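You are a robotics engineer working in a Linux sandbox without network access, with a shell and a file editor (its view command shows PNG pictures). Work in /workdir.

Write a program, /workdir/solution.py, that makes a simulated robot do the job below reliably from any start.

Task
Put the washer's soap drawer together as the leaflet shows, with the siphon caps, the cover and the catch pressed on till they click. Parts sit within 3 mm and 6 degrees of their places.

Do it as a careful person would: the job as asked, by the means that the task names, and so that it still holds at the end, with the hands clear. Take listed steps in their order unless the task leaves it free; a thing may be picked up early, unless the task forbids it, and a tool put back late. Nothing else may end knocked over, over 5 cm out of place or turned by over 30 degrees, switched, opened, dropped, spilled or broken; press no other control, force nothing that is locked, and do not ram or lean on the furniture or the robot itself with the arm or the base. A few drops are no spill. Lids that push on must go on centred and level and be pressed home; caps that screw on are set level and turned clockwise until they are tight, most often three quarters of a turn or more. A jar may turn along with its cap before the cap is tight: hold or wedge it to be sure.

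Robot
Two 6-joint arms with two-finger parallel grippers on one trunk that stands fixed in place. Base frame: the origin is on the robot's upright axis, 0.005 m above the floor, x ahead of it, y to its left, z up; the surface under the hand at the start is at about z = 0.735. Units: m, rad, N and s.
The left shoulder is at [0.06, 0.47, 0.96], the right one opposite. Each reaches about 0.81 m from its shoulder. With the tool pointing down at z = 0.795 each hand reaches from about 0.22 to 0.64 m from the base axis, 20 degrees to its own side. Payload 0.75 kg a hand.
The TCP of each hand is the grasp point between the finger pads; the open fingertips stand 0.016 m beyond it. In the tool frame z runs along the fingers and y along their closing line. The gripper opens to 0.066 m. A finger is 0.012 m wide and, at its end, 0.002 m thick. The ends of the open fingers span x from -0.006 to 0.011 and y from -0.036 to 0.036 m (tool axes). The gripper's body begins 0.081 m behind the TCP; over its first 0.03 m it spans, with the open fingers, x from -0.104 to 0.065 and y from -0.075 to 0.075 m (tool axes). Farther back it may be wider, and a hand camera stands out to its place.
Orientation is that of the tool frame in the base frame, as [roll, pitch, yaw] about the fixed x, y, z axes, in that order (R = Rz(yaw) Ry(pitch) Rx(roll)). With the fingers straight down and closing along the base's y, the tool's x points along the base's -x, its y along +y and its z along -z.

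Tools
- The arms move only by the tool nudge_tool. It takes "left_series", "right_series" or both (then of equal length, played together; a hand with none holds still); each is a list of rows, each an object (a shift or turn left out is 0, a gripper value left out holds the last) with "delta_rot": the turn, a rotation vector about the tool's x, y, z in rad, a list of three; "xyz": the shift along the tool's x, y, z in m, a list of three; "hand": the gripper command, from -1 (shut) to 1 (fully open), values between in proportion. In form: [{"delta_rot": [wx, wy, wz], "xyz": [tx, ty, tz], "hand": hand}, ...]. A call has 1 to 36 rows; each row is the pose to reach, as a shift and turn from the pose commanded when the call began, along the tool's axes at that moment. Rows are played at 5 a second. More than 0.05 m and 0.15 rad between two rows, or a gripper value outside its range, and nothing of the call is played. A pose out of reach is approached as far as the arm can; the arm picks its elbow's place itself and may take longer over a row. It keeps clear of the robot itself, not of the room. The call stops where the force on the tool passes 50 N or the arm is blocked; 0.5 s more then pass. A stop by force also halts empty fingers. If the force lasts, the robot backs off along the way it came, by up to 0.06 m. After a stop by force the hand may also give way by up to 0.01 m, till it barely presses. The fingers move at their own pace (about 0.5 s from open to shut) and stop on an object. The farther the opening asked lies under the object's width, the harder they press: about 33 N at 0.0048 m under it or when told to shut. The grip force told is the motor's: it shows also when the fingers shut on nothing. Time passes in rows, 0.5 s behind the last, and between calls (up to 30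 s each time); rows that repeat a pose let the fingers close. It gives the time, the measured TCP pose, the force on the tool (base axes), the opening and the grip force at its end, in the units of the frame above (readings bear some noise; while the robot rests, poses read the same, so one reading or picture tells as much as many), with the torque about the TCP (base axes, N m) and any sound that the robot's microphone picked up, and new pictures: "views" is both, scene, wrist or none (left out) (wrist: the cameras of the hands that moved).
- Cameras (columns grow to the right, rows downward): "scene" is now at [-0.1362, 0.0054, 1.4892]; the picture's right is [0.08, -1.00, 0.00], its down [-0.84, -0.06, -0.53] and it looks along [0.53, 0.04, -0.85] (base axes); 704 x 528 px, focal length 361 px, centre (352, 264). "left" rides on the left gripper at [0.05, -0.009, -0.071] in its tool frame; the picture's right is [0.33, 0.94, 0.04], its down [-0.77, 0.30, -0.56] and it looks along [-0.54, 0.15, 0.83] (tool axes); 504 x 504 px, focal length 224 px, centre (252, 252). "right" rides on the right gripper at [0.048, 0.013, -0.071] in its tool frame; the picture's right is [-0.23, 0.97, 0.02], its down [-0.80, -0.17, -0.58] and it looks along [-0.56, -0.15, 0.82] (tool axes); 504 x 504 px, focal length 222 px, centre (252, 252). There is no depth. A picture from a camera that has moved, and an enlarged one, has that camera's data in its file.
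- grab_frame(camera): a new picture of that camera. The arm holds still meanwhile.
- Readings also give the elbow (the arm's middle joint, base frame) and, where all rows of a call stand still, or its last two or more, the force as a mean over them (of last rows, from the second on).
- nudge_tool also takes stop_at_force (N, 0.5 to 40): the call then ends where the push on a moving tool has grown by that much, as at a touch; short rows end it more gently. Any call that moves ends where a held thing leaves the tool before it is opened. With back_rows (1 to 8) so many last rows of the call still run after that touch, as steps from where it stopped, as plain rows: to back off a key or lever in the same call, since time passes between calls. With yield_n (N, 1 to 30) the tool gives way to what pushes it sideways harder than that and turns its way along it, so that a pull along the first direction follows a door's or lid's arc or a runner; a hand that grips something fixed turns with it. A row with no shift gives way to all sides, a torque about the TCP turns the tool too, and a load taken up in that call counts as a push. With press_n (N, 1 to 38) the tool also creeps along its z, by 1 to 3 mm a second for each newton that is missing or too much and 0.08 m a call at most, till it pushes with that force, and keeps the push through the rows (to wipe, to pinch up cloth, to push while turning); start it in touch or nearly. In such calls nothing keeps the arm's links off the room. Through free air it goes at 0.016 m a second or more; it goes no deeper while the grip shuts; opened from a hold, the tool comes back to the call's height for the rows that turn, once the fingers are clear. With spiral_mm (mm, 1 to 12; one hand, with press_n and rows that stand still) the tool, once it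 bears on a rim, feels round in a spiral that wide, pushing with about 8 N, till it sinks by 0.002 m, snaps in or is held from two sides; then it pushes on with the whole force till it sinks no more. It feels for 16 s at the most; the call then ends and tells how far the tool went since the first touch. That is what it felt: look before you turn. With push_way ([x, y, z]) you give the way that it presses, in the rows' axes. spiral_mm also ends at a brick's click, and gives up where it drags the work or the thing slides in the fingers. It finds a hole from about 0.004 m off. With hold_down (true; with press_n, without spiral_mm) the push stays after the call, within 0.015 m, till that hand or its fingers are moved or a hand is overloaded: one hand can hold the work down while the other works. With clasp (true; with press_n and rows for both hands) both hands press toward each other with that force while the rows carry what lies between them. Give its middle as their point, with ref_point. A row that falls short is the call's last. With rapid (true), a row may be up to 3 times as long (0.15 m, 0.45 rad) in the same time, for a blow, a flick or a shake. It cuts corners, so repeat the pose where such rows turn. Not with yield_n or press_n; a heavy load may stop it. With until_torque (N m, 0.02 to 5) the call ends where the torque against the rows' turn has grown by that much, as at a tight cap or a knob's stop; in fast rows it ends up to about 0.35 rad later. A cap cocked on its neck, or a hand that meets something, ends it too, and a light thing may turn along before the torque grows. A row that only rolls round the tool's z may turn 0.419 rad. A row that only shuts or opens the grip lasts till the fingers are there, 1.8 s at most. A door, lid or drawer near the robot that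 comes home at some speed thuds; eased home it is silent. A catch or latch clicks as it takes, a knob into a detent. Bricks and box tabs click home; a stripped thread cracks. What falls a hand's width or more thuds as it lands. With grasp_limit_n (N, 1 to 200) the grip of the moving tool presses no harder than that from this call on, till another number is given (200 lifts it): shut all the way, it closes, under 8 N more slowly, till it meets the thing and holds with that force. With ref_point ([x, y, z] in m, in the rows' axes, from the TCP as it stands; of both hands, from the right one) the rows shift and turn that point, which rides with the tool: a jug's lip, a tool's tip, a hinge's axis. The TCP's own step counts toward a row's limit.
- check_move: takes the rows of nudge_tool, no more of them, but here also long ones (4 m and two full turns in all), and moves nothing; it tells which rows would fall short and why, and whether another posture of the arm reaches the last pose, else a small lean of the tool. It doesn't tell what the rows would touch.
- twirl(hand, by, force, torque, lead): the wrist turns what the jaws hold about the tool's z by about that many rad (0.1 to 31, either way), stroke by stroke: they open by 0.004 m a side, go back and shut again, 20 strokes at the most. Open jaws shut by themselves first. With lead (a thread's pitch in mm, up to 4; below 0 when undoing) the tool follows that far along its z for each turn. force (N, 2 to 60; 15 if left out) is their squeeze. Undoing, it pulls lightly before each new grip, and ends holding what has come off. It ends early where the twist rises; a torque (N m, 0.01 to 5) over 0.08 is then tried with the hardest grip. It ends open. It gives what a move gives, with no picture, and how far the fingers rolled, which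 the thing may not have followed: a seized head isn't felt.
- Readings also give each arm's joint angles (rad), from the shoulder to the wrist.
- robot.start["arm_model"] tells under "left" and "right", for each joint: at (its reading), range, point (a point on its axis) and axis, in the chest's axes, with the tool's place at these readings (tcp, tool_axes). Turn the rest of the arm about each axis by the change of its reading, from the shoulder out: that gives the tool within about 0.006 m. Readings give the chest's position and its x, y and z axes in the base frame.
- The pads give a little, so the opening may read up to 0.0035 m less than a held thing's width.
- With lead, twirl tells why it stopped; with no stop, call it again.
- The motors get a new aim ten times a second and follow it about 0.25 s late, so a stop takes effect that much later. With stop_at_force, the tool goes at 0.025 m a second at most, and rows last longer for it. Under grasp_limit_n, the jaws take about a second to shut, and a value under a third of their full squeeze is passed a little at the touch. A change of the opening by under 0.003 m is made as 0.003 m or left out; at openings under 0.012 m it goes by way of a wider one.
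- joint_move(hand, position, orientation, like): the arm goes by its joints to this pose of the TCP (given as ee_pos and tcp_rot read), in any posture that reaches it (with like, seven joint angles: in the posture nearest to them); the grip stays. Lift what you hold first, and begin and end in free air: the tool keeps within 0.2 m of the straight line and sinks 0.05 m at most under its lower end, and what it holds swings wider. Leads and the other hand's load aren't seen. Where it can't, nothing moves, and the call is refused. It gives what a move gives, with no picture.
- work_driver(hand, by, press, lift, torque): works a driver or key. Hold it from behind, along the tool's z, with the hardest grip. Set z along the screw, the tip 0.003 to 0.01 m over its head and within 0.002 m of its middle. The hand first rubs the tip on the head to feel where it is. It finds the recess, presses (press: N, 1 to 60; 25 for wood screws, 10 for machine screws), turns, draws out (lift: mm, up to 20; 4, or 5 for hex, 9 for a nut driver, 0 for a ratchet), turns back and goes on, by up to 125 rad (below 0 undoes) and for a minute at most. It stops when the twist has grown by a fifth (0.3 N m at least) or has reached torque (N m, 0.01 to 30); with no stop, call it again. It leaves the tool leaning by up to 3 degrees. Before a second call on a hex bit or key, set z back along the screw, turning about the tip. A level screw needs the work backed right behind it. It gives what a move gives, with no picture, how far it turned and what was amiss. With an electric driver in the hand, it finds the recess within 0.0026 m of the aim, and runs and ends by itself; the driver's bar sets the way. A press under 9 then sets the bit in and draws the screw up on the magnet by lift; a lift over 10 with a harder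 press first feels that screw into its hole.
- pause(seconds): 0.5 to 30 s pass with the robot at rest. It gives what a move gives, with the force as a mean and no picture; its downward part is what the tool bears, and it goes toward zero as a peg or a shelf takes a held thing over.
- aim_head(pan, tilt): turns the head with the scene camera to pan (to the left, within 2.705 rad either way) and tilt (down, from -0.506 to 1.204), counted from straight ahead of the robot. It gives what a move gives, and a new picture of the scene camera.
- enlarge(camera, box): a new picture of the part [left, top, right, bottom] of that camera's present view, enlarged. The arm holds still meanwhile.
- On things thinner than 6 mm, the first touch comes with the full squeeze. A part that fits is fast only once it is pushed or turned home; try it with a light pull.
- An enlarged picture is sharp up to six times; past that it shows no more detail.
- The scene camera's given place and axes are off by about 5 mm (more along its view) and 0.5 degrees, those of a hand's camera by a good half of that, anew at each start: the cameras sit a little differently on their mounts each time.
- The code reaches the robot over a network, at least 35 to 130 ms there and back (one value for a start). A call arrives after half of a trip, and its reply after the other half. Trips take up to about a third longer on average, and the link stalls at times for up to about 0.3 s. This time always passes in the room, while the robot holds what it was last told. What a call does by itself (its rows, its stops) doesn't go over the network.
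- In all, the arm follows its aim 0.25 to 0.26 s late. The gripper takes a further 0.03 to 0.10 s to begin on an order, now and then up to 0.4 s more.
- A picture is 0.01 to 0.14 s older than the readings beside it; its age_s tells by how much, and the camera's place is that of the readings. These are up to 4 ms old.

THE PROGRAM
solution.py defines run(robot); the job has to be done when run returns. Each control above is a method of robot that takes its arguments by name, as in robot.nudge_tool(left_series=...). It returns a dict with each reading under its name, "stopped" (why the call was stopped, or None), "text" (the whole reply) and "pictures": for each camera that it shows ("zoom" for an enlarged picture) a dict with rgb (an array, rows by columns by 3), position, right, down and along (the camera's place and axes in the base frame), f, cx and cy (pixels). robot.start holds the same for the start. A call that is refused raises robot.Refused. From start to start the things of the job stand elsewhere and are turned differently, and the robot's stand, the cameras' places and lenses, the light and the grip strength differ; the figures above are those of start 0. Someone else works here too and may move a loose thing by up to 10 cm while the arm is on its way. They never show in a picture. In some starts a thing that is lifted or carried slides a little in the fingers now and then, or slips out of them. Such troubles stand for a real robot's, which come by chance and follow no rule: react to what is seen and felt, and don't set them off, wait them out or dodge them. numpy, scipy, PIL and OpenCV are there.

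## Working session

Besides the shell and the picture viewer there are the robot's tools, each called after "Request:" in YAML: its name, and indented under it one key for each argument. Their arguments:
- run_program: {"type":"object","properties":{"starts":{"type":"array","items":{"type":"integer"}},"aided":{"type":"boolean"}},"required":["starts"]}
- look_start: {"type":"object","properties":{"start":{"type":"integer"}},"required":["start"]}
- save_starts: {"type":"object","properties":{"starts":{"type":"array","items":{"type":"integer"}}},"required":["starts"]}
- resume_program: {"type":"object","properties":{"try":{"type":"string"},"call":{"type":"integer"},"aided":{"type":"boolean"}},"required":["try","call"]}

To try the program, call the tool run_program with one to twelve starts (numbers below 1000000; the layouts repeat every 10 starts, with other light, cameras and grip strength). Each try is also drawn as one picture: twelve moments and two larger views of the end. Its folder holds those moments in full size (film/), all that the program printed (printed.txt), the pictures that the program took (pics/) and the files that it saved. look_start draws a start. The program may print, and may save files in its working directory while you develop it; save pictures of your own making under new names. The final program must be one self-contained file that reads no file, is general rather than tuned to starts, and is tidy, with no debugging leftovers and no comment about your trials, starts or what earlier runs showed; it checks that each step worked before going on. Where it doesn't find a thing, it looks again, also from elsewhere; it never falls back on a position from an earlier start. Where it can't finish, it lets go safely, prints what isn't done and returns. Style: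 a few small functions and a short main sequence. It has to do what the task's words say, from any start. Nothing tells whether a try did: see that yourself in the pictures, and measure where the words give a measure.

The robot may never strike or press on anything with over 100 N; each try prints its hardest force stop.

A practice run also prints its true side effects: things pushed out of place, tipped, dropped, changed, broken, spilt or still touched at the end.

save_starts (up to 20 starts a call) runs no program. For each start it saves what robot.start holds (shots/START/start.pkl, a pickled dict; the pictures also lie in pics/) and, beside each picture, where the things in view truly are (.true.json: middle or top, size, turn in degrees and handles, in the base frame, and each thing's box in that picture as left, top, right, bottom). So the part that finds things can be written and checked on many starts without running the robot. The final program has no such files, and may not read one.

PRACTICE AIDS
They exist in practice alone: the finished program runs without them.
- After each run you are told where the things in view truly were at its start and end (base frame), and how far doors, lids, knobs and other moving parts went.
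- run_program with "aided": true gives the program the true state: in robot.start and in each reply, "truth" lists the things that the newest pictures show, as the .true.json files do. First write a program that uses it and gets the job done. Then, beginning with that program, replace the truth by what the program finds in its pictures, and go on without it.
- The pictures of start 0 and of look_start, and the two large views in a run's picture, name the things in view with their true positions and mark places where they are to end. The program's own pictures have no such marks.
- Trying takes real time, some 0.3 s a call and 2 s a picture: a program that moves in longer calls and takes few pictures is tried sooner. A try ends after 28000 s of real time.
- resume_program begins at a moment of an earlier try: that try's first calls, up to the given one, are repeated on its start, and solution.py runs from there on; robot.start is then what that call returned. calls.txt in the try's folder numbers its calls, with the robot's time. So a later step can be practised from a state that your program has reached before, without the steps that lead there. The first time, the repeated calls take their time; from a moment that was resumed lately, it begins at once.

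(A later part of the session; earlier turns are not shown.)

```bash
cd /workdir && cat src/e_cell.py src/f_see.py
```

```text
# ---------------------------------------------------------------- the work place, and moving about in it

STAND = Shape([box((-200, 185), (-700, 700), (650, 835)), *(rod(60, s * 470, 110, (800, 1000), 0, 8) for s in BOTH)], 30)
FOREARM_SHAPE = Shape([box((-30, 30), (-35, 35), (0, 330))], 20)


class Cell:
    """What is known of the arms, the table and the things on it."""

    def __init__(self, robot):
        self.arms = [Arm(robot, 'right', -1), Arm(robot, 'left', 1)]
        self.table, self.leaflet = 0.735, leaflet_part()
        self.size_parts(1.0)

    def size_parts(self, scale):
        self.shell, self.board, self.loose = shell_part(scale), board_part(scale), loose_parts(scale)
        self.things = sorted([self.leaflet, self.shell, self.board, *self.loose], key=lambda part: -part.shape.reach)

    def other(self, arm):
        return self.arms[arm is self.arms[0]]

    def ground(self, part, place):
        """The height on which a part rests at a place."""
        for base, floor in ((self.board, 0.01), (self.shell, 0.003)):
            if base in self.standing(part) and (abs(apply(inv(base.T), place)) < base.shape.high)[:2].all():
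                return self.table + floor
        return self.table

    def standing(self, *but):
        """The things that rest by themselves and whose places are known."""
        loads = [arm.load for arm in self.arms]
        return [part for part in self.things if part.T is not None and part not in (*but, *loads, *self.shell.fitted)]

    def bodies(self, *but):
        bodies = [body for part in self.standing(*but) for body in (part.body, *part.fittings(part.T))]
        return [(shape, T) for shape, T in bodies if shape not in [part.shape for part in but]]

    def obstacles(self, arm, *but):
        other = self.other(arm)
        return self.bodies(*but) + other.bodies(other.T) + [(FOREARM_SHAPE, other.frames(other.q)[2]), (STAND, np.eye(4))]


def lowest(bodies):
    return min(shape.foot(T) for shape, T in bodies)


def crossing_at(arm, end, level, tuck):
    """A way through the joints' space that stays above a level, with the arm drawn in by a share on the way."""
    def raised(T):
        q = arm.joints(shifted(Z * max(0, level - lowest(arm.bodies(T)))) @ T)
        return np.clip(q - arm.offsets, JOINT_LOW, JOINT_HIGH) + arm.offsets

    a, b = raised(arm.T), raised(end)
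    count = 3 + int(20 * tuck + max(abs(b - a) / [0.05, 0.05, 0.06, 0.09, 0.09, 0.09]))
    t = np.sin(np.linspace(0, np.pi / 2, count))[:, None] ** 2
    way = a + t * (b - a)
    way += tuck * np.sin(np.pi * t) * (arm.home - way) * [0, 1, 1, 1, 1, 0]
    return np.array([arm.forward(raised(arm.forward(q))) for q in way])


def travel(cell, arm, end, height=0.11):
    """Goes straight up, across at the first clear height from the given one on, and straight down to a pose."""
    others = cell.obstacles(arm)
    for room, tuck, more in itertools.product((0.02, 0.006), (0, 0.35, 0.7), (0, 0.03, 0.06, 0.1, 0.16)):
        way = crossing_at(arm, end, cell.table + height + more, tuck)
        if all(clearance(arm.bodies(T), others, room) >= room for T in way):
            arm.follow([*line(arm.T, way[0], 0.015), way[0], *way, way[-1], *line(way[-1], end, 0.015)])
            return
    raise Setback(f'the {arm.name} arm has no clear way')


def park(cell, arm):
    if abs(arm.q - arm.home)[:3].max() > 0.15:
        travel(cell, arm, arm.forward(np.r_[arm.home[:5], np.clip(arm.q[5], -2.5, 2.5)]), 0.14)


def view(cell, arm, points, distance, toward=Z, skip=(), height=0.11):
    """Takes the camera to where it sees the points well, from about a distance and a direction."""
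    middle = (points.min(axis=0) + points.max(axis=0)) / 2
    cameras = chains([shifted(middle)], spins(18), turned(Y, np.arange(110, 180, 11) * DEG), spins(18),
                     shifted(-Z * distance * np.array([[1], [1.3], [1.7], [2.3]])), [turned(X, -20 * DEG)])
    tools, sights = cameras @ inv(arm.mount), cameras[:, :3, 3] - middle
    costs = (arm.strain(tools) + 2 * np.arccos(np.clip(unit(sights) @ unit(toward), -1, 1))
             + 2 * norm(sights, axis=1) / distance + 0.1 * abs(arm.joints(tools) - arm.q).sum(axis=1))
    costs[hand_shape(66).foot(tools) < cell.table + height] = np.inf
    others, screens = cell.obstacles(arm), cell.obstacles(arm, *skip)
    lens = arm.lens()
    lens.riders = [(fingers_shape(66), inv(arm.mount))]

    def drawbacks(index):
        lens.T = cameras[index]
        if clearance([(hand_shape(66), tools[index])], others, 0.04) < 0.04:
            return np.inf
        return 4 * (1 - lens.shows(points, screens).mean())

    best, _ = cheapest(costs, drawbacks, 1500)
    if best is None:
        raise Setback(f'the {arm.name} camera has no free view')
    travel(cell, arm, tools[best], height)
    if arm.grip < 1:
        arm.set_opening(WIDEST)


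def landmarks(part, T=None):
    return apply(part.T if T is None else T, part.shape.skin[::len(part.shape.skin) // 40])


# ---------------------------------------------------------------- finding things

SEARCH_SPOTS = [(0.52, 0.05), (0.52, 0.36), (0.68, 0.15), (0.33, 0.2), (0.55, 0.55), (0.3, 0.45), (0.75, 0.4), (0.35, 0.0)]


def evidence(cell, part, pic):
    """Per pixel: 1 where the part's colour shows, 0 where it does not, and in between where something else stands."""
    shown = pic.coloured(part.colour).astype(np.float32)
    alike = (part.colour, 'white' if part.colour == 'grey' else None)
    placed = [(thing, base.T @ T) for base in cell.standing(part)
              for thing, T in [(base, np.eye(4)), *((fitted, fitted.seat) for fitted in base.fitted)]]
    for thing, T in placed:
        covered = cv2.dilate(pic.silhouette([(thing.shape, T)]), np.ones((5, 5))) > 0
        shown[covered] = 0.2 if thing is cell.leaflet or thing.colour in alike else np.maximum(shown[covered], 0.2)
    shown[cv2.dilate(pic.silhouette(pic.fingers), np.ones((9, 9))) > 0] = 0.2
    return shown


def blobs(cell, part, pic, count):
    """Places on the table where a patch of the part's colour and size shows, the likeliest first."""
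    shown = cv2.resize(evidence(cell, part, pic), pic.size // 2, interpolation=cv2.INTER_AREA)
    pixels = np.stack(np.meshgrid(*map(np.arange, pic.size // 2)), axis=-1) * 2 + 0.5
    places = pic.on_level(pixels, cell.table + apply(part.rests[0], part.shape.middle)[2])
    size = part.shape.reach * pic.f / 2 / (pic.eye[2] - cell.table)
    peaks = cv2.GaussianBlur(shown, (0, 0), size * 0.35) - cv2.GaussianBlur(shown, (0, 0), size)
    peaks[(abs(places[..., 0] - 0.53) > 0.34) | (abs(places[..., 1]) > 0.7)] = 0
    for _ in range(count):
        if peaks.max() > 0.06:
            place = places.reshape(-1, 3)[peaks.argmax()]
            peaks[norm(places - place, axis=2) < part.shape.reach] = 0
            yield place


def guesses(cell, part, pic, place, count):
    """The resting poses near a place whose outlines best enclose the part's colour."""
    size = part.shape.reach * pic.f / norm(place - pic.eye)
    shrink = max(1, int(size / 22))
    slide = int(0.6 * size / shrink)
    shown = cv2.resize(evidence(cell, part, pic), pic.size // shrink, interpolation=cv2.INTER_AREA)
    shown = np.pad(shown, slide, constant_values=0.2)
    ranked = []
    for rest in part.rests:
        same = len(part.twins) if abs(rest[2, 2]) > 0.99 else 1
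        for T in shifted([*place[:2], cell.ground(part, place)]) @ spins(24)[:24 // same] @ rest:
            inside = pic.silhouette([(part.shape, T)], shrink)
            halo = cv2.dilate(inside, np.ones((7, 7))) - inside
            pattern = np.float32(inside / max(inside.sum(), 1) - halo / max(halo.sum(), 1))
            _, score, _, at = cv2.minMaxLoc(cv2.matchTemplate(shown, pattern, cv2.TM_CCORR))
            middle = apply(T, part.shape.middle)
            found = pic.on_level(pic.project(middle) + (np.array(at) - slide) * shrink, middle[2])
            ranked.append((score, shifted(found - middle) @ T))
    ranked.sort(key=lambda guess: -guess[0])
    return [T for score, T in ranked[:count] if score > 0.2]


def filled(cell, part, T, pic):
    """The share of the part's visible outline's inside that has its colour."""
    rows, columns = np.nonzero(pic.silhouette([(part.shape, T)])[::4, ::4])
    far = pic.eye + (np.c_[(np.c_[columns, rows] * 4 - pic.centre) / pic.f, np.ones(len(rows))]) @ pic.T[:3, :3].T
    depth = np.minimum(part.shape.crossing(apply(inv(T), pic.eye), apply(inv(T), far)), 1)
    seen = (depth < 1) & pic.shows(pic.eye + depth[:, None] * (far - pic.eye), cell.bodies(part) + part.fittings(T))
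    return pic.coloured(part.colour)[rows * 4, columns * 4][seen].sum() / (seen.sum() + 10)


def identify(cell, arm, part, place, doubt):
    """Looks closely at a place; the part's fit if it rests there."""
    pic = arm.close_up(place[None], part.shape.reach * 1.25 + 0.012)
    starts = guesses(cell, part, pic, place, 5)
    starts += [about(apply(T, part.shape.middle), Z * np.pi) @ T for T in starts[:3]]
    fit = best_fit(part, starts, [pic], doubt, part.shape.reach * 0.15, cell.bodies(part))
    if fit and fit.score > 0.2:
        fit = best_fit(part, [fit.T], [pic], (4, 3, 2, 3), 0.004, cell.bodies(part), 6, 0.75)
        note('identify', part, pic, fit, filled(cell, part, fit.T, pic))
        if fit.score > 0.5 and filled(cell, part, fit.T, pic) > 0.45:
            return fit
    return None


def find_leaflet(cell):
    """Finds the leaflet by its bright rim against the table, so that its drawings are not taken for parts."""
    places = itertools.product(np.arange(0.58, 0.95, 0.008), np.arange(-0.4, 0.4, 0.015), [cell.table])
    poses = chains(shifted(list(places)), turned(Z, np.arange(-20, 21, 2) * DEG))
    rim = [[(3, y, 8), (-8, y, 0)] for y in range(-210, 211, 30)]
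    rim += [[(0.365 * z, s * 210, z), (0.365 * z - 8, s * 235, z)] for z in (10, 30, 50, 70) for s in BOTH]
    scores = np.zeros(len(poses))
    for arm in cell.arms:
        park(cell, cell.other(arm))
        view(cell, arm, np.array([(0.75, y, cell.table) for y in np.linspace(-0.4, 0.4, 17)]), 0.5, Z - X, height=0.15)
        pic = arm.picture()
        white = np.where(pic.silhouette(pic.fingers), np.nan, pic.coloured('white'))
        white = np.pad(white, 1, constant_values=np.nan)
        for pair in np.array(rim) * MM:
            pixels = pic.project(pair @ poses[:, :3, :3].swapaxes(1, 2) + poses[:, None, :3, 3])
            columns, rows = np.clip(pixels + 1.5, 0, pic.size + 1).astype(int).T
            scores += np.nan_to_num(np.subtract(*white[rows, columns]))
    cell.leaflet.T = poses[scores.argmax()] if scores.max() > 14 else None
    note('leaflet', cell.leaflet, pic, Fit(cell.leaflet, poses[scores.argmax()], [pic], (.001,) * 4, .001), scores.max())


def search(cell, parts, doubt=(15, 4, 3, 15)):
    """Looks for those parts whose places are not known: where they were last seen, then all over the table."""
    spots = [(arm, part.last_seen[:2], 0.1, 0.26) for part in parts if part.T is None and part.last_seen is not None
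             for arm in sorted(cell.arms, key=lambda arm: -arm.side * part.last_seen[1]) if arm.side * part.last_seen[1] > -0.2]
    spots += [(arm, (x, y * arm.side), 0.18, 0.36) for group in (SEARCH_SPOTS[:2], SEARCH_SPOTS[2:])
              for arm in cell.arms for x, y in group]
    for arm, spot, width, distance in spots:
        missing = [part for part in parts if part.T is None]
        if not missing:
            return
        park(cell, cell.other(arm))
        patch = np.array([*spot, cell.table]) + [(a, b, 0) for a in (-0.1, 0.1) for b in (-width, 0, width)]
        view(cell, arm, patch, distance, np.array([-0.4, 0.2 * arm.side, 1]), height=0.15)
        whole = arm.picture()
        for part in missing:
            score = 0
            for place in blobs(cell, part, whole, 3):
                fit = identify(cell, arm, part, place, doubt) if score < 0.65 else None
                if fit and fit.score > score:
                    score = fit.score
                    part.settle(fit.T, cell.table)


# ---------------------------------------------------------------- calibration

def calibrate_camera(arm):
    """Corrects the camera's place on the hand by where the fingertips show."""
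    shape = Shape(finger_hulls(arm.opening / MM, FINGER), 1)
    pic = arm.close_up(apply(arm.T, [[0, s * arm.opening / 2, 0] for s in BOTH]), 0.018)
    pic.riders = ()
    fit = best_fit(Part('fingers', 'black', shape, 1), [arm.T @ shifted(Z * z) for z in (0, 0.004, -0.004)], [pic],
                   (4, 4, 0.02, 0.02), 0.01)
    note('fingers', None, pic, fit, (inv(arm.T) @ fit.T)[:3, 3] / MM)
    if fit.score > 0.4:
        arm.mount = inv(fit.T) @ pic.T
    return fit.score > 0.4


def shell_sightings(cell, arm):
    """The joints' readings, and the shell's pose from the camera, in several postures."""
    sightings, shell, mounted = [], cell.shell, False
    park(cell, cell.other(arm))
    for distance, x, y in ((0.3, -0.3, 0.3), (0.22, 0, 0), (0.24, 0.2, 0.9), (0.36, -0.4, 1.1), (0.24, -0.9, -0.2),
                           (0.33, -1, 0.2), (0.2, -0.5, 0.5)):
        view(cell, arm, landmarks(shell), distance, np.array([x, y * arm.side, 1]), [shell], 0.13)
        mounted = mounted or calibrate_camera(arm)
        pic = arm.close_up(landmarks(shell), 0.035)
        starts = guesses(cell, shell, pic, shell.middle, 1)
        starts = [shifted(apply(T, shell.shape.middle) - shell.middle) @ shell.T for T in starts] + [shell.T]
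        fit = best_fit(shell, starts, [pic], (14, 14, 4, 4), 0.02, tries=10, enough=0.6)
        fit = best_fit(shell, [fit.T], [pic], (3, 4, 1.5, 1.5), 0.004, tries=5)
        note('sighting', None, pic, fit)
        if fit.score > 0.45:
            shell.T = fit.T
            sightings.append((arm, arm.reading, inv(pic.T) @ fit.T))
    return sightings


def calibrate(cell):
    """Finds the joints' offsets, the parts' scale and the table's height from many views of the level shell."""
    def shell_pose(values):
        return pose(values[13:16], Z * values[16])

    def misfits(values):
        rows = [values[:12] / (np.tile([0.7, 2, 2, 2.5, 2.5, 3], 2) * DEG)]
        for arm, reading, seen in sightings:
            offsets = values[:12].reshape(2, 6)[cell.arms.index(arm)]
            camera = arm.forward(reading + offsets) @ arm.mount
            error = inv(camera) @ shell_pose(values) @ inv(shifted(seen[:3, 3] * (values[12] - 1)) @ seen)
            rows += [error[:3, 3] / MM, turn_of(error) / (0.25 * DEG)]
        return np.concatenate(rows)

    cell.size_parts(1.0)
    search(cell, [cell.shell], (20, 20, 5, 15))
    if cell.shell.T is None:
        raise Setback('the shell is not to be seen')
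    groups = [shell_sightings(cell, arm) for arm in cell.arms]
    if min(map(len, groups)) < 4:
        raise Setback('the shell did not show well enough')
    sightings, T = sum(groups, []), cell.shell.T
    solved = least_squares(misfits, np.r_[np.zeros(12), 1, T[:3, 3], np.arctan2(T[1, 0], T[0, 0])], loss='soft_l1')
    note('calibrated', None, None, None, solved.x[:12] / DEG, solved.x[12:], np.abs(solved.fun[12:]).reshape(-1, 6).max(axis=1))
    if np.sort(abs(solved.fun))[-6] > 4:
        raise Setback('the views of the shell do not agree')
    for arm, offsets in zip(cell.arms, solved.x[:12].reshape(2, 6)):
        arm.offsets = offsets
    cell.size_parts(solved.x[12])
    cell.shell.T, cell.table = shell_pose(solved.x), solved.x[15]
```

```bash
cd /workdir && cat src/g_plan.py src/h_handle.py
```

```text
# ---------------------------------------------------------------- planning grasps

REGRASP_COST = 4
# a part is taken in a grasp (in its frame) that squeezing may turn into a square one, and goes to a place
Move = collections.namedtuple('Move', 'part arm grasp square opening place final')


def posture_costs(cell, tools, opening):
    """Per tool pose and arm: the cost of holding the hand there, the things around aside."""
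    room = hand_shape(round(opening / MM)).foot(tools) - cell.table
    common = np.where(room > 1.2 * MM, np.exp(-abs(room) / 0.004), np.inf) + 3 * (1 + tools[..., 2, 2])
    above = shifted(Z * 0.05) @ tools
    return np.stack([common + np.maximum(arm.strain(tools), arm.strain(above)) for arm in cell.arms], axis=-1)


def crowding(bodies, others, least, ample):
    """A cost that is 0 with ample room around the bodies, and inf with less than the least."""
    gap = clearance(bodies, [*others, (STAND, np.eye(4))], ample)
    return 4 * ((ample - gap) / (ample - least)) ** 2 if gap >= least else np.inf


def hand_crowding(tool, opening, others):
    hand = hand_shape(round(opening / MM))
    return crowding([(hand, tool), (hand, tool @ shifted(-Z * 0.03))], others, 1.5 * MM, 0.01)


def resting_places(cell, part):
    """Poses in which the part could be laid down on free bits of the table."""
    def drawbacks(spot):
        probe = np.array([[*spot, cell.table + 0.006]])
        return -min(shape.gap(apply(inv(T), probe), part.shape.reach + 0.07) for shape, T in others)

    others = [*cell.bodies(part), (STAND, np.eye(4))]
    steps = sorted(itertools.product(np.arange(-2, 3) * 0.03, repeat=2), key=norm)
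    spots = [min(np.add(steps, (x, s * y)), key=drawbacks)
             for x, y in ((0.33, 0.06), (0.34, 0.2), (0.38, 0.36), (0.48, 0.15), (0.53, 0.34)) for s in BOTH]
    return chains(shifted([[*spot, cell.table] for spot in spots]), spins(12), part.rests)


def laying_place(cell, arm):
    """A pose in which the hand can lay down its load as it holds it now."""
    places = chains(resting_places(cell, arm.load), arm.load.twins)
    tools = places @ inv(arm.hold)
    costs = posture_costs(cell, shifted(Z * 3 * MM) @ tools, arm.opening)[:, cell.arms.index(arm)]
    costs += 0.5 * abs(arm.joints(tools) - arm.q).sum(axis=1)
    best, _ = cheapest(costs, lambda index: crowding(arm.bodies(tools[index]), cell.bodies(), 0.008, 0.04))
    if best is None:
        raise Setback(f'there is no room to lay down the {arm.load.name}')
    return places[best]


def cheapest_way(costs, first, last):
    """The cost and the (place, grasp, arm) steps of the best way from a start, over stops, to a goal."""
    onward, held = [np.r_[np.full(last, np.inf), np.zeros(len(costs) - last)]], []
    for _ in range(4):
        held.append((costs + onward[-1][:, None, None]).min(axis=0))
        onward.append(onward[0].copy())
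        onward[-1][first:last] = REGRASP_COST + (costs[first:last] + held[-1]).min(axis=(1, 2))
    totals = (costs[:first] + held[-1]).min(axis=(1, 2))
    way, p = [], totals.argmin()
    while held and p < last:
        g, a = np.unravel_index((costs[p] + held.pop()).argmin(), costs.shape[1:])
        to = (costs[:, g, a] + onward[len(held)]).argmin()
        way, p = way + [(p, g, a), (to, g, a)], to
    return totals.min(), way


def plan(cell, part, goals, goal_costs):
    """The first move of the cheapest way to one of the goals, by way of the table if need be; None if there is none."""
    starts, stops = part.T @ part.twins, resting_places(cell, part)
    places, first, last = np.concatenate([starts, stops, goals]), len(starts), len(starts) + len(stops)
    openings, checked = part.widths + 0.009, set()
    costs = np.stack([posture_costs(cell, places @ grasp, opening) + cost
                      for grasp, opening, cost in zip(part.grasps, openings, part.grasp_costs)], axis=1)
    costs[last:] += goal_costs[..., None]
    while True:
        total, way = cheapest_way(costs, first, last)
        if not np.isfinite(total):
            return None
        fresh = {step[:2] for step in way} - checked
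        if not fresh:
            (p, g, a), (to, _, _) = way[:2]
            grasp = part.twins[p] @ part.grasps[g]
            note('plan', part, None, None, cell.arms[a].name, total, len(checked), [(int(g), int(a), round(float(costs[p, g, a]), 1), int(np.arccos(-(places[p] @ part.grasps[g])[2, 2].clip(-1, 1)) / DEG), places[p, :2, 3].round(2).tolist()) for p, g, a in way])
            return Move(part, cell.arms[a], grasp, grasp, openings[g], places[to] @ inv(part.twins[p]), to >= last)
        for p, g in fresh:
            costs[p, g] += hand_crowding(places[p] @ part.grasps[g], openings[g], cell.bodies(part))
            if first <= p < last and p not in checked:
                costs[p] += crowding([(part.shape, places[p])], cell.bodies(part), 0.012, 0.025)
            checked |= {p, (p, g)}


def encloses(part, grasp, width, opening):
    """Whether the open hand is clear of the part and both pads would close on its full width."""
    def meets(side, back):
        pad, flank = apply(grasp, [(0, side * opening / 2, -back), (0, side * 0.42 * width, -back)])
        return part.shape.crossing(pad, flank[None])[0] < 1

    return (all(meets(side, 2.5 * MM) or meets(side, 5 * MM) for side in BOTH)
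            and clearance([(hand_shape(round(opening / MM)), grasp)], [(part.shape, np.eye(4))], MM) >= MM)


def fetching_move(cell, part, count=100000):
    """Takes a part that is hard to get at in a grasp that is askew, to lay it down within easier reach."""
    def drawbacks(index):
        i = index // 2
        if not encloses(part, inv(part.T) @ tools[i], part.widths[kinds[i]], openings[i]):
            return np.inf
        return hand_crowding(tools[i], openings[i], cell.bodies(part))

    kinds = DICE.integers(len(part.grasps), size=count)
    skew, lean, twist = DICE.uniform(-1, 1, (3, count)) * np.array([[32], [8], [46]]) * DEG
    skew *= DICE.integers(2, size=count)
    slides = DICE.uniform(-0.009, 0.009, (count, 3)) * [1, 0, 1]
    squares = DICE.choice(part.twins, count) @ part.grasps[kinds] @ turned(Y, lean) @ shifted(slides)
    tools = part.T @ squares @ turned(X, skew)
    tools[:, :3, :3] = (turned(Z, twist) @ tools)[:, :3, :3]
    askew = np.arccos(np.minimum(dots(tools[:, :, 1], (part.T @ squares)[:, :, 1]), 1))
    openings = np.minimum(part.widths[kinds] / np.cos(askew) + 0.009 + 0.014 * askew, WIDEST)
    costs = posture_costs(cell, tools, 0) + (14 * askew + 400 * norm(slides, axis=1) + part.grasp_costs[kinds])[:, None]
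    costs[tools[:, 2, 3] - abs(tools[:, 2, 1]) * openings / 2 - abs(tools[:, 2, 0]) * 0.005 < cell.table + 1.5 * MM] = np.inf
    best, total = cheapest(costs.ravel(), drawbacks, 3000)
    if best is None:
        part.forget()
        raise Setback(f'no hand gets at the {part.name}')
    i, a = divmod(best, 2)
    note('fetch', part, None, None, cell.arms[a].name, total, kinds[i], skew[i] / DEG, twist[i] / DEG, slides[i] / MM)
    return Move(part, cell.arms[a], inv(part.T) @ tools[i], squares[i], openings[i], None, False)


def seating_move(cell, part):
    goals = cell.shell.T @ shifted(Z * (part.entry - part.travel)) @ part.seat @ part.twins
    return plan(cell, part, goals, np.tile(part.seat_costs, (len(goals), 1))) or fetching_move(cell, part)


def station_costs(cell, stations):
    """For poses of the shell: how awkward it is to seat the parts that are still loose."""
    total = np.zeros(len(stations))
    for part in cell.loose:
        if part in cell.standing():
            grasps = chains([part.seat], part.twins[::1 + len(part.twins) // 8], part.grasps[part.seat_costs == 0])
            tools = stations[:, None] @ grasps
            costs = [arm.strain(tools) + 3 * (1 + tools[..., 2, 2]) + 2 * (arm.side * part.middle[1] < 0)
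                     for arm in cell.arms]
            total += np.min(costs, axis=(0, 2))
    return total


def sliding_way(start, end):
    """Level poses on a straight way along the table, with most of the turn toward its end."""
    shift, turn = (start - end)[:3, 3] * [1, 1, 0], turn_of(inv(end) @ start)[2]
    t = np.linspace(0, 1, 4 + int(max(norm(shift) / 0.006, abs(turn) / 0.035)))
    return shifted(np.outer((1 - t) ** 2, shift)) @ end @ turned(Z, turn * (1 - t ** 2))


def station_move(cell):
    """The move that slides the shell to within easy reach; None if it stands well enough."""
    def drawbacks(i):
        cost = crowding([(shell.shape, stations[i]), (front.shape, stations[i] @ front.seat)], others, 0.002, 0.035)
        if i == 0 or np.isinf(cost):
            return cost
        way, move = sliding_way(shell.T, stations[i]), move_to(i)
        return (cost + crowding([(shell.shape, T) for T in way[3::3]], others, 0.004, 0.025)
                + 0.2 * move.arm.strain(way @ move.grasp).max() + hand_crowding(way[-1] @ move.grasp, opening, others))

    def move_to(i):
        g, a = np.unravel_index(hands[i].argmin(), hands[i].shape)
        return Move(shell, cell.arms[a], shell.grasps[g], shell.grasps[g], opening, stations[i], True)

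    shell, front, others, opening = cell.shell, cell.loose[-1], cell.bodies(cell.shell), 0.012
    turns = np.arange(-5, 6) * 30 * DEG
    places = [(x, y, cell.table) for x in np.arange(0.3, 0.47, 0.025) for y in np.arange(-0.15, 0.16, 0.025)]
    stations = np.vstack([[shell.T], chains(shifted(places), turned(Z, turns + turn_of(shell.T)[2]))])
    hands = np.stack([posture_costs(cell, stations @ grasp, opening) + cost
                      for grasp, cost in zip(shell.grasps, shell.grasp_costs)], axis=1)
    hands += hands[0] + [[hand_crowding(T, opening, others + shell.fittings(shell.T))] for T in shell.T @ shell.grasps]
    costs = station_costs(cell, stations) + 4 * norm(stations[:, :3, 3] - shell.T[:3, 3], axis=1)
    costs[1:] += (12 if shell.fitted else 2) + 0.6 * np.tile(abs(turns), len(places)) + 0.3 * hands[1:].min(axis=(1, 2))
    best, _ = cheapest(costs, drawbacks, 600)
    note('station', None, None, None, costs[0], _, *([stations[best, :2, 3], turn_of(stations[best])[2] / DEG, move_to(best).arm.name, hands[best].argmin() // 2] if best else []))
    return move_to(best) if best else None


# ---------------------------------------------------------------- taking and putting down

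def measure(cell, part, poses, pics, doubt):
    """The part's fit near one of the poses; it is sought farther off where it does not fit well there."""
    screens = cell.bodies(part) + [body for arm in cell.arms for body in arm.bodies(arm.T)[1:] if arm.load is not part]
    fit = best_fit(part, poses, pics, doubt, max(doubt[:2]) * 1.5 * MM, screens, 10, 0.65)
    if fit.score < 0.5:
        far = best_fit(part, poses, pics, np.add(doubt, (6, 0, 0, 6) if part is cell.shell else (6, 6, 10, 10)), 0.01, screens, 30, 0.6)
        far = best_fit(part, [far.T], pics, (2, 2, 3, 3), 0.003, screens, 6, 0.7)
        fit = far if far.score > max(fit.score + 0.12, 0.45) else fit
    note('measure', part, None, fit, 'moved', (apply(fit.T, part.shape.middle) - apply(poses[0], part.shape.middle)) / MM, turn_of(fit.T @ inv(poses[0])) / DEG)
    return fit


def relocate(cell, arm, part, doubt):
    """Measures a resting part anew from where the camera is."""
    fit = measure(cell, part, [part.T], [arm.close_up(landmarks(part), 3 * doubt[0] * MM)], doubt)
    if fit.score < 0.4:
        part.forget()
        raise Setback(f'the {part.name} is not where it was')
    part.T = fit.T


def regard_load(cell, arm, pic=None, other_holds=()):
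    """Measures how the part sits in the hand."""
    part, T = arm.load, arm.T @ arm.hold
    pic = pic or arm.close_up(landmarks(part, T), 0.012)
    fit = measure(cell, part, [T, *(arm.T @ hold for hold in other_holds)], [pic], (2, 2, 3, 3))
    if fit.score < 0.22 or arm.opening < EMPTY:
        raise Setback(f'the {part.name} does not sit in the hand as it should')
    part.T, arm.hold = fit.T, inv(arm.T) @ fit.T


def grip(cell, move):
    def tool(back):
        return part.T @ move.grasp @ shifted(-Z * back)

    part, arm = move.part, move.arm
    park(cell, cell.other(arm))
    arm.set_opening(move.opening + 0.014)
    travel(cell, arm, tool(0.06))
    relocate(cell, arm, part, (6, 4, 3, 6))
    arm.go(tool(0.028))
    relocate(cell, arm, part, (2, 2, 2, 2))
    arm.set_opening(move.opening)
    arm.go(tool(0.018))
    for back in (0.006, 0):
        arm.shift((tool(back) - arm.T)[:3, 3])
        if norm((tool(back) - arm.T)[:3, 3]) > 0.0055:
            raise Setback(f'the fingers do not get around the {part.name}')
    note('at grasp', part, None, None, (inv(tool(0)) @ arm.T)[:3, 3] / MM)
    arm.set_opening(0)
    note('closed', part, None, None, arm.opening / MM, move.opening / MM)
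    if not max(EMPTY, move.opening - (0.014 if move.final else 0.028)) < arm.opening < move.opening - 0.004:
        raise Setback(f'the fingers missed the {part.name}')


def take(cell, move):
    grip(cell, move)
    arm = move.arm
    arm.load, arm.hold = move.part, inv(move.grasp)
    arm.shift(Z * 0.025)
    regard_load(cell, arm, other_holds=inv(line(move.grasp, move.square, 0.03)))


def release(arm):
    """Takes the load off the arm, opens a little and backs out along the fingers."""
    arm.unload()
    arm.load = None
    arm.set_opening(arm.opening + 0.011)
    arm.shift(-0.035 * arm.T[:3, 2])


def slide(cell, move):
    """Drags the shell along the table with its weight eased, since a stretched arm cannot lift it."""
    grip(cell, move)
    shell, arm = move.part, move.arm
    hold = inv(arm.T) @ shell.T
    way = [*shifted(Z * 0.01) @ sliding_way(shell.T, move.place), shifted(-Z * 0.002) @ move.place]
    arm.follow(way @ inv(hold), free=False)
    shell.T = arm.T @ hold
    note('slid', None, None, None, (shell.T - move.place)[:3, 3] / MM, arm.force)
    release(arm)
    relocate(cell, arm, shell, (6, 4, 3, 4))


def put_down(cell, arm, place=None):
    place = laying_place(cell, arm) if place is None else place
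    travel(cell, arm, shifted(Z * 0.025) @ place @ inv(arm.hold), 0.025)
    regard_load(cell, arm)
    arm.go(shifted(Z * 0.012) @ place @ inv(arm.hold), step=0.005)
    for level in (0.005, -0.003):
        arm.shift(place[:3, 3] + Z * level - (arm.T @ arm.hold)[:3, 3], free=level > 0)
    note('down', None, None, None, (arm.T @ arm.hold - place)[:3, 3] / MM)
    arm.load.settle(arm.T @ arm.hold, cell.table)
    release(arm)


def recover(cell):
    """After a setback: lays down what a hand still holds, and backs out of the work."""
    for arm in cell.arms:
        if arm.load:
            arm.shift(Z * 0.02)
            arm.load.T = arm.T @ arm.hold
        if arm.load and arm.opening < EMPTY:
            arm.load.forget()
            arm.load = None
        elif arm.load:
            put_down(cell, arm)
        elif arm.grip == -1 and arm.opening >= EMPTY:
            release(arm)
        elif arm.T[2, 3] < cell.table + 0.1:
            arm.shift(-0.03 * arm.T[:3, 2])
```

```bash
cd /workdir && cat src/i_seat.py src/j_main.py dev/debug.py dev/main.py dev/mk.sh
```

```text
# ---------------------------------------------------------------- seating the parts

def sight(cell, arm, part):
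    """Measures the shell and the part from one place, so that the arm's errors cancel."""
    shell = cell.shell
    pics = [arm.close_up(landmarks(part, arm.T @ arm.hold if arm.load else shell.T @ part.seat), 0.02),
            arm.close_up(landmarks(shell), 0.01)]
    fit = measure(cell, shell, [shell.T], pics, (5, 4, 1.5, 3))
    if fit.score < 0.4:
        shell.forget()
        raise Setback('the shell is not where it was')
    shell.T = fit.T
    if arm.load:
        regard_load(cell, arm, pics[0])
    else:
        fit = measure(cell, part, [shell.T @ part.seat], pics[:1], (1, 5, 2, 2))
        part.T = fit.T if fit.score > 0.3 else None
    note('sight', part, None, None, *(state(cell, arm, part) if part.T is not None else []))


def misplacement(cell, part, T):
    """How far a pose of the part is from its seat: the shift in the shell's axes, and the angle."""
    T = inv(cell.shell.T @ part.seat) @ T
    tilt = np.arccos(min(T[2, 2], 1))
    return T[:3, 3], tilt if len(part.twins) > 2 else norm(turn_of(T @ part.twins), axis=1).min()


def steer(cell, arm, offset, free=True):
    """Shifts the load toward an offset from its seat; returns the offset that it gets to."""
    arm.shift(apply(cell.shell.T @ arm.load.seat, offset) - (arm.target @ arm.hold)[:3, 3], free)
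    note('steer', None, None, None, offset / MM, *state(cell, arm, arm.load)[:2])
    return misplacement(cell, arm.load, arm.T @ arm.hold)[0]


def feel_in(cell, arm):
    """Lowers the load with a light push, rubbing it about wherever it sticks; tells whether it has gone in."""
    part, aside, rubs = arm.load, np.zeros(3), 0
    soft = (inv(cell.shell.T) @ arm.frames(arm.q)[0])[:3, 1]  # the way in which the arm yields most
    for gap in (0.008, 0.003):
        offset = steer(cell, arm, Z * (part.entry + gap))
    while not arm.snapped and offset[2] > part.entry - part.travel:
        height = offset[2]
        offset = steer(cell, arm, aside * [1, 1, 0] + Z * (height - 0.005), free=False)
        if offset[2] < height - 1.5 * MM:
            aside *= 0.7
            continue
        sight(cell, arm, part)
        offset, angle = misplacement(cell, part, part.T)
        push = np.sign(DICE.normal(0, 0.5 * MM, 3) - offset) * [1, 1, 0]
        aside += 0.7 * MM * push + 1.5 * MM * soft * (soft @ push)
        rubs += 1
        if rubs > 12 or angle > 4 * DEG:
            break
    regard_load(cell, arm)
    return arm.snapped or misplacement(cell, part, part.T)[0][2] < part.entry - part.travel + MM


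def insert(cell, arm, goal):
    """Brings the load over its seat, lets it in and lets go."""
    def hovering(gap):
        return cell.shell.T @ shifted(Z * (part.entry + gap)) @ part.seat @ twin @ inv(arm.hold)

    part, arm.snapped = arm.load, False
    twin = min(part.twins, key=lambda turn: norm(turn_of(inv(goal) @ cell.shell.T @ turn)))
    travel(cell, arm, hovering(0.03), 0.03)
    for _ in range(4):
        sight(cell, arm, part)
        arm.go(hovering(0.015))
        sight(cell, arm, part)
        if feel_in(cell, arm):
            cell.shell.fitted.append(part)
            release(arm)
            part.snapped = arm.snapped
            return
        steer(cell, arm, Z * (part.entry + 0.03))
    raise Setback(f'the {part.name} does not go in')


def hover_over(cell, part):
    """Brings the hand that is best placed upright over a part on the shell, with the shell in its view."""
    def drawbacks(index):
        a, i = divmod(index, len(tools))
        lenses[a].T = shifted(Z * 0.04) @ tools[i] @ cell.arms[a].mount
        return hand_crowding(tools[i], 0, cell.bodies(part)) + 2 * (1 - lenses[a].shows(landmarks(cell.shell)).mean())

    top, lenses = apply(cell.shell.T @ part.seat, part.top), [arm.lens() for arm in cell.arms]
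    tools = chains([shifted(top)], spins(12), turned(Y, np.array([180, 170, 160]) * DEG), spins(24))
    costs = np.concatenate([np.maximum(arm.strain(tools), arm.strain(shifted(Z * 0.04) @ tools)) + 60 * (1 + tools[:, 2, 2])
                            + 0.2 * abs(arm.joints(tools) - arm.q).sum(axis=1) for arm in cell.arms])
    best, _ = cheapest(costs, drawbacks)
    if best is None:
        raise Setback(f'no hand gets on top of the {part.name}')
    arm = cell.arms[best // len(tools)]
    park(cell, cell.other(arm))
    arm.set_opening(0.04)
    travel(cell, arm, shifted(Z * 0.04) @ tools[best % len(tools)], 0.05)
    return arm


def press(cell, arm, part):
    """Pushes on the part's top with shut fingers, harder and harder, till it snaps."""
    top = apply(part.T, part.top)
    arm.set_opening(0)
    arm.snapped = False
    for gap in (0.015, 0.006, 0):
        arm.shift(top + Z * gap - arm.T[:3, 3], free=gap > 0)
    touching = arm.aim
    way = -Z + 0.8 * (cell.shell.middle - top) * [1, 1, 0]  # a little inward, so that the shell cannot tip
    for force in range(6, 49 if part.clicks else 15, 4):
        arm.play([touching + arm.lean(way * force)] * 2)
        note('press', None, None, None, force, (arm.T[:3, 3] - top) / MM, arm.force)
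        if arm.snapped or norm(arm.force) > (25 if part.snapped else 39):
            break
    arm.play(np.linspace(arm.aim, touching, 4))
    part.snapped |= arm.snapped
    arm.shift(Z * 0.035)
    arm.set_opening(0.04)


def finish(cell, part):
    """Presses a part home where it needs that, and checks that it sits in its place."""
    def in_place():
        sight(cell, arm, part)
        shift, angle = misplacement(cell, part, part.T) if part.T is not None else (np.ones(3), 1)
        if norm(shift[:2]) > 0.005 or angle > 12 * DEG:
            raise Setback(f'the {part.name} is not on its seat')
        return norm(shift) < 0.0025 and angle < 5 * DEG

    arm = hover_over(cell, part)
    if not in_place() or part.clicks:
        press(cell, arm, part)
        if not in_place() or part.clicks and not part.snapped:
            raise Setback(f'the {part.name} has not gone home')
    part.done = True


# ---------------------------------------------------------------- the job

def prepare(cell):
    """Calibrates the arms and finds the things on the table."""
    calibrate(cell)
    find_leaflet(cell)
    search(cell, [thing for thing in cell.things if thing is not cell.leaflet])
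    return True


def advance(cell, part):
    """Takes the next step toward having the part in its place; tells whether it is there."""
    needed = [cell.shell] if part in cell.shell.fitted else [cell.shell, part]
    search(cell, needed)
    for thing in needed:
        if thing.T is None:
            raise Setback(f'the {thing.name} is not to be seen')
    if part in cell.shell.fitted:
        finish(cell, part)
    elif move := station_move(cell):
        slide(cell, move)
    else:
        move = seating_move(cell, part)
        take(cell, move)
        (insert if move.final else put_down)(cell, move.arm, move.place)
    return part.done


def withdraw(cell):
    recover(cell)
    for arm in cell.arms:
        park(cell, arm)
    return True


def persist(cell, tries, step, *arguments):
    """Repeats a step till it tells that it is through, recovering from setbacks in between."""
    shaken = False
    for _ in range(tries):
        try:
            if shaken:
                recover(cell)
            shaken = False
            if step(cell, *arguments):
                return True
        except Setback as setback:
            print(f'Setback: {setback}.')
            shaken = True
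    return False


def run(robot):
    cell = Cell(robot)
    if persist(cell, 3, prepare):
        all(persist(cell, 14, advance, part) for part in cell.loose)
    persist(cell, 3, withdraw)
    left = [part.name for part in cell.loose if not part.done]
    print(f"Not done: {', '.join(left)}." if left else 'The soap drawer is assembled.')

# ---- development only
import time, pickle, traceback, os
np.set_printoptions(precision=2, suppress=True, linewidth=220)
OUT = open('out.txt', 'w'); DBG = dict(n=0, calls=0, truth={}, t0=time.time(), cell=None, clock=0)
_print = print
def print(*a):
    _print(f"[{DBG['calls']}]", *a, file=OUT, flush=True)
    if a not in DBG.setdefault('said', []): _print(*a); DBG['said'].append(a)
def log(*a): _print(f"[{DBG['calls']}]", *[f'{x:.3g}' if isinstance(x, (float, np.floating)) else x for x in a], file=OUT, flush=True)
NAMES = {'shell': 'soap drawer shell', 'cover': 'softener cover', 'gate': 'liquid gate', 'comb': 'powder comb', 'front': 'drawer front', 'catch': 'drawer catch', 'board': 'slotted board', 'rear cap': 'siphon cap', 'front cap': 'siphon cap', 'leaflet': 'leaflet'}
def truth_err(part, T):
    ts = DBG['truth'].get(NAMES.get(part.name))
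    if not ts: return ''
    m = apply(T, part.shape.middle); t = min(ts, key=lambda t: norm(m - t['centre']))
    return f"err{((m - t['centre']) / MM).round().astype(int)} yaw {np.arctan2(T[1,0],T[0,0])/DEG:.0f}/{t['yaw']:.0f} tilt {np.arccos(np.clip(T[2,2],-1,1))/DEG:.0f}/{t['tilt']}"
def note(what, part, pic, fit, *more):
    if fit is None: return log(what, part.name if part else '', *more)
    DBG['n'] += 1; os.makedirs('n', exist_ok=True); ims = []
    for m in fit.matches:
        im = m.pic.rgb.copy(); J, off, w = m.pull(fit.T, np.zeros(3), 1)
        for u, o, ww in zip(m.pic.project(apply(fit.T, m.points)), off, w):
            cv2.circle(im, tuple((u * 16).astype(int).tolist()), 12, (0, 220, 0) if ww > .25 and abs(o) < 1.2 else (255, 0, 0), -1, cv2.LINE_AA, 4)
        cv2.putText(im, f"{DBG['n']} {what} {part.name if part else ''} {fit.score:.2f}", (4, 20), 0, .7, (255, 0, 255), 2); ims.append(im[..., ::-1])
    DBG.setdefault('notes', []).append(dict(what=what, part=part and part.name, T=fit.T, score=fit.score, jpg=[cv2.imencode('.jpg', i)[1] for i in ims], hands=[(a.T, a.opening, a.mount) for a in DBG['cell'].arms], world={p.name: p.T for p in DBG['cell'].standing()}, fitted=[p.name for p in DBG['cell'].shell.fitted], scale=DBG['cell'].shell.shape.high[0] / .083, table=DBG['cell'].table,
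        pics=[dict(jpg=cv2.imencode('.jpg', m.pic.rgb, [1, 97, cv2.IMWRITE_JPEG_SAMPLING_FACTOR, cv2.IMWRITE_JPEG_SAMPLING_FACTOR_444])[1], f=m.pic.f, cx=m.pic.centre[0] + .5, cy=m.pic.centre[1] + .5, T=m.pic.T) for m in fit.matches]))
    log(f"#{DBG['n']}", what, part.name if part else '', f'{fit.score:.2f}/{fit.count}', truth_err(part, fit.T) if part else '', *more)
def state(cell, arm, part):
    D = inv(cell.shell.T @ part.seat) @ (arm.T @ arm.hold if arm.load else part.T); D = D @ min(part.twins, key=lambda W: norm(turn_of(D @ W)))
    out = [np.r_[D[:3, 3] / MM, (turn_of(D) if len(part.twins) < 5 else swing(Z, D[:3, 2])) / DEG].round(1), arm.force]
    if DBG['truth'].get(NAMES[part.name]):
        s = DBG['truth']['soap drawer shell'][0]; t = min(DBG['truth'][NAMES[part.name]], key=lambda t: norm(np.array(t['centre']) - apply(cell.shell.T @ part.seat, part.shape.middle)))
        out += ['TRUE', ((turned(Z, -s['yaw'] * DEG)[:3, :3] @ (np.array(t['centre']) - s['centre']) - apply(part.seat, part.shape.middle) + Z * cell.shell.shape.high[2] * 30 / 62) / MM).round(1)]
    return out
class Spy:
    def __init__(s, robot): s.robot, s.start, s.Refused = robot, robot.start, robot.Refused; s.keep(robot.start)
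    def keep(s, r):
        DBG['clock'] = r.get('clock', DBG['clock']); DBG['last'] = {**DBG.get('last', {}), **{k: v for k, v in r.items() if k != 'pictures'}}
        t = r.get('truth') or []
        if isinstance(t, dict): t = t.get('things', [])
        for n in {x['name'] for x in t}: DBG['truth'][n] = [x for x in t if x['name'] == n]
        odd = [l for l in r['text'].split('\n') if l and not l.startswith(('left', 'right', 'chest', 'clock', 'head', 'stops so', 'stopped')) and 'picture' not in l and l != 'taken' and 'times; it' not in l]
        if odd or r.get('stopped'): log('TOLD', odd, r.get('stopped'))
    def __getattr__(s, name):
        def call(**k):
            DBG['calls'] += 1; r = getattr(s.robot, name)(**k); s.keep(r); return r
        return call
_Cell = Cell
class Cell(_Cell):
    def __init__(s, robot): super().__init__(robot); DBG['cell'] = s
_follow = Arm.follow
def follow(s, path, free=True):
    l0, q0, g0 = s.lead, s.reading, s.goal; told = _follow(s, path, False)
    DBG.setdefault('moves', []).append((s.name, free, len(path), l0, s.lead, q0, g0, s.goal, s.reading))
    if free: s.relax()
    return told
Arm.follow = follow
_advance = advance
def advance(cell, part):
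    if not any(a.load for a in cell.arms):
        DBG.setdefault('states', {})[DBG['calls']] = pickle.dumps(dict(scale=cell.shell.shape.high[0] / .083, table=cell.table, fitted=[p.name for p in cell.shell.fitted],
            parts={p.name: {k: getattr(p, k) for k in ('T', 'last_seen', 'snapped', 'done')} for p in cell.things}, arms=[{k: getattr(a, k) for k in ('offsets', 'mount', 'lead', 'aim', 'goal', 'grip')} for a in cell.arms]))
        pickle.dump(DBG['states'], open('states.pkl', 'wb')); log('STEP', part.name)
    return _advance(cell, part)
def restore(cell, run, call):
    s = pickle.loads(pickle.load(open(f'/workdir/runs/{run}/states.pkl', 'rb'))[call]); cell.size_parts(s['scale']); cell.table = s['table']
    for p in cell.things: p.__dict__.update(s['parts'][p.name])
    cell.shell.fitted = [p for p in cell.loose if p.name in s['fitted']]
    for a, d in zip(cell.arms, s['arms']): a.__dict__.update(d)
    return True
def resumed(run_name, call, fn=None):
    def go(robot):
        global prepare, advance
        DBG['calls'] = call; robot.start['pictures'] = {n: robot.grab_frame(camera=n)['pictures'][n] for n in ('left', 'right')}
        prepare = lambda cell: restore(cell, run_name, call); adv = advance; advance = lambda cell, part: part.done or adv(cell, part)
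        if fn: cell = Cell(robot); prepare(cell); return fn(cell)
        _run(robot)
    return guarded(go)
_run = run
def guarded(fn):
    def run(robot):
        try: fn(Spy(robot))
        except Exception: log(traceback.format_exc()); _print('CRASH', traceback.format_exc()[-300:])
        finally:
            pickle.dump(DBG.get('notes', []), open('notes.pkl', 'wb')); pickle.dump(DBG.get('moves', []), open('moves.pkl', 'wb')); log('end', f"real {time.time() - DBG['t0']:.0f} cpu {time.process_time():.0f} clock {DBG['clock']}")
    return run
run = guarded(run)
cd /workdir; cat src/*.py dev/debug.py ${1:-dev/main.py} > solution.py; python3 -c "import ast;ast.parse(open('solution.py').read())" && echo built
```

```bash
cd /workdir && cat dev/lg.sh; W=220 sh dev/lg.sh 027_start7 288 312; grep -n "^30[0-3]\|^29[5-9]" runs/027_start7/calls.txt | cut -c1-250; cat dev/show.py; ls runs/027_start7
```

```text
# lg.sh RUN fromcall tocall [exclude-regex]
grep -v "TOLD \['stops so" /workdir/runs/$1/out.txt | awk -F'[][]' -v a=$2 -v b=${3:-99999} '$2>=a && $2<=b' | grep -v -E "${4:-measure shell|press}" | sed -e 's/ yaw [-0-9/]* tilt [0-9/]*//' -e 's/  */ /g' -e 's/ moved .*//' -e 's/\[ /[/g' -e 's/ \]/]/g' | cut -c1-${W:-130}
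[288] #64 measure front cap 0.69/80 err[4 4 -3]
[291] down [0.35 -1.36 -0.94]
[294] STEP front cap
[294] station 4.52 4.52
[294] plan front cap right 2.6 16 [(3, 0, 1.1, 39, [0.5, -0.35]), (3, 0, 1.5, 45, [0.44, -0.03])]
[297] #65 measure front cap 0.78/115 err[4 4 -3]
[299] #66 measure front cap 0.77/105 err[4 5 -4]
[301] TOLD [] stopped in row 4 (right hand): the force on the tool passed its limit at 50 N (the readings are from after the stop); the commanded pose is now the measured one
[301] Setback: the right arm stopped: stopped in row 4 (right hand): the force on the tool passed its limit at 50 N (the readings are from after the stop); the commanded pose is now the measured one.
[302] STEP front cap
[302] station 4.52 4.52
[302] plan front cap right 7.33 27 [(25, 0, 0.4, 15, [0.5, -0.35]), (25, 0, 0.3, 5, [0.5, -0.35]), (3, 0, 1.1, 39, [0.5, -0.35]), (3, 0, 1.5, 45, [0.44, -0.03])]
[306] #67 measure front cap 0.83/112 err[5 5 -3]
[308] #68 measure front cap 0.79/108 err[5 5 -3]
[312] at grasp front cap [0.86 -0.74 0.12]
295:295 547.3 s nudge_tool
296:296 553.5 s nudge_tool
297:297 553.6 s enlarge
298:298 556.3 s nudge_tool
299:299 556.3 s enlarge
300:300 557.9 s nudge_tool
301:301 559.4 s nudge_tool
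302:302 561.4 s nudge_tool
303:303 563.6 s nudge_tool
import sys,pickle,cv2,numpy as np
# show.py RUN cols size n n n ...   (RUN:n also allowed)
run,c,sz=sys.argv[1],int(sys.argv[2]),int(sys.argv[3]);ims=[];C={}
for a in sys.argv[4:]:
    r,n=a.split(':') if ':' in a else (run,a)
    if r not in C:C[r]=pickle.load(open(f'/workdir/runs/{r}/notes.pkl','rb'))
    lo,hi=(n.split('-')+[n])[:2]
    for k in range(int(lo),int(hi)+1): ims+=[cv2.resize(cv2.imdecode(j,1),(sz,sz),interpolation=cv2.INTER_AREA) for j in C[r][k-1]['jpg']]
ims+=[ims[0]*0]*(-len(ims)%c)
cv2.imwrite('/tmp/s.png',np.vstack([np.hstack(ims[i:i+c]) for i in range(0,len(ims),c)]))
calls.txt
film
film.png
moves.pkl
n
notes.pkl
out.txt
pics
printed.txt
solution.py
states.pkl
```

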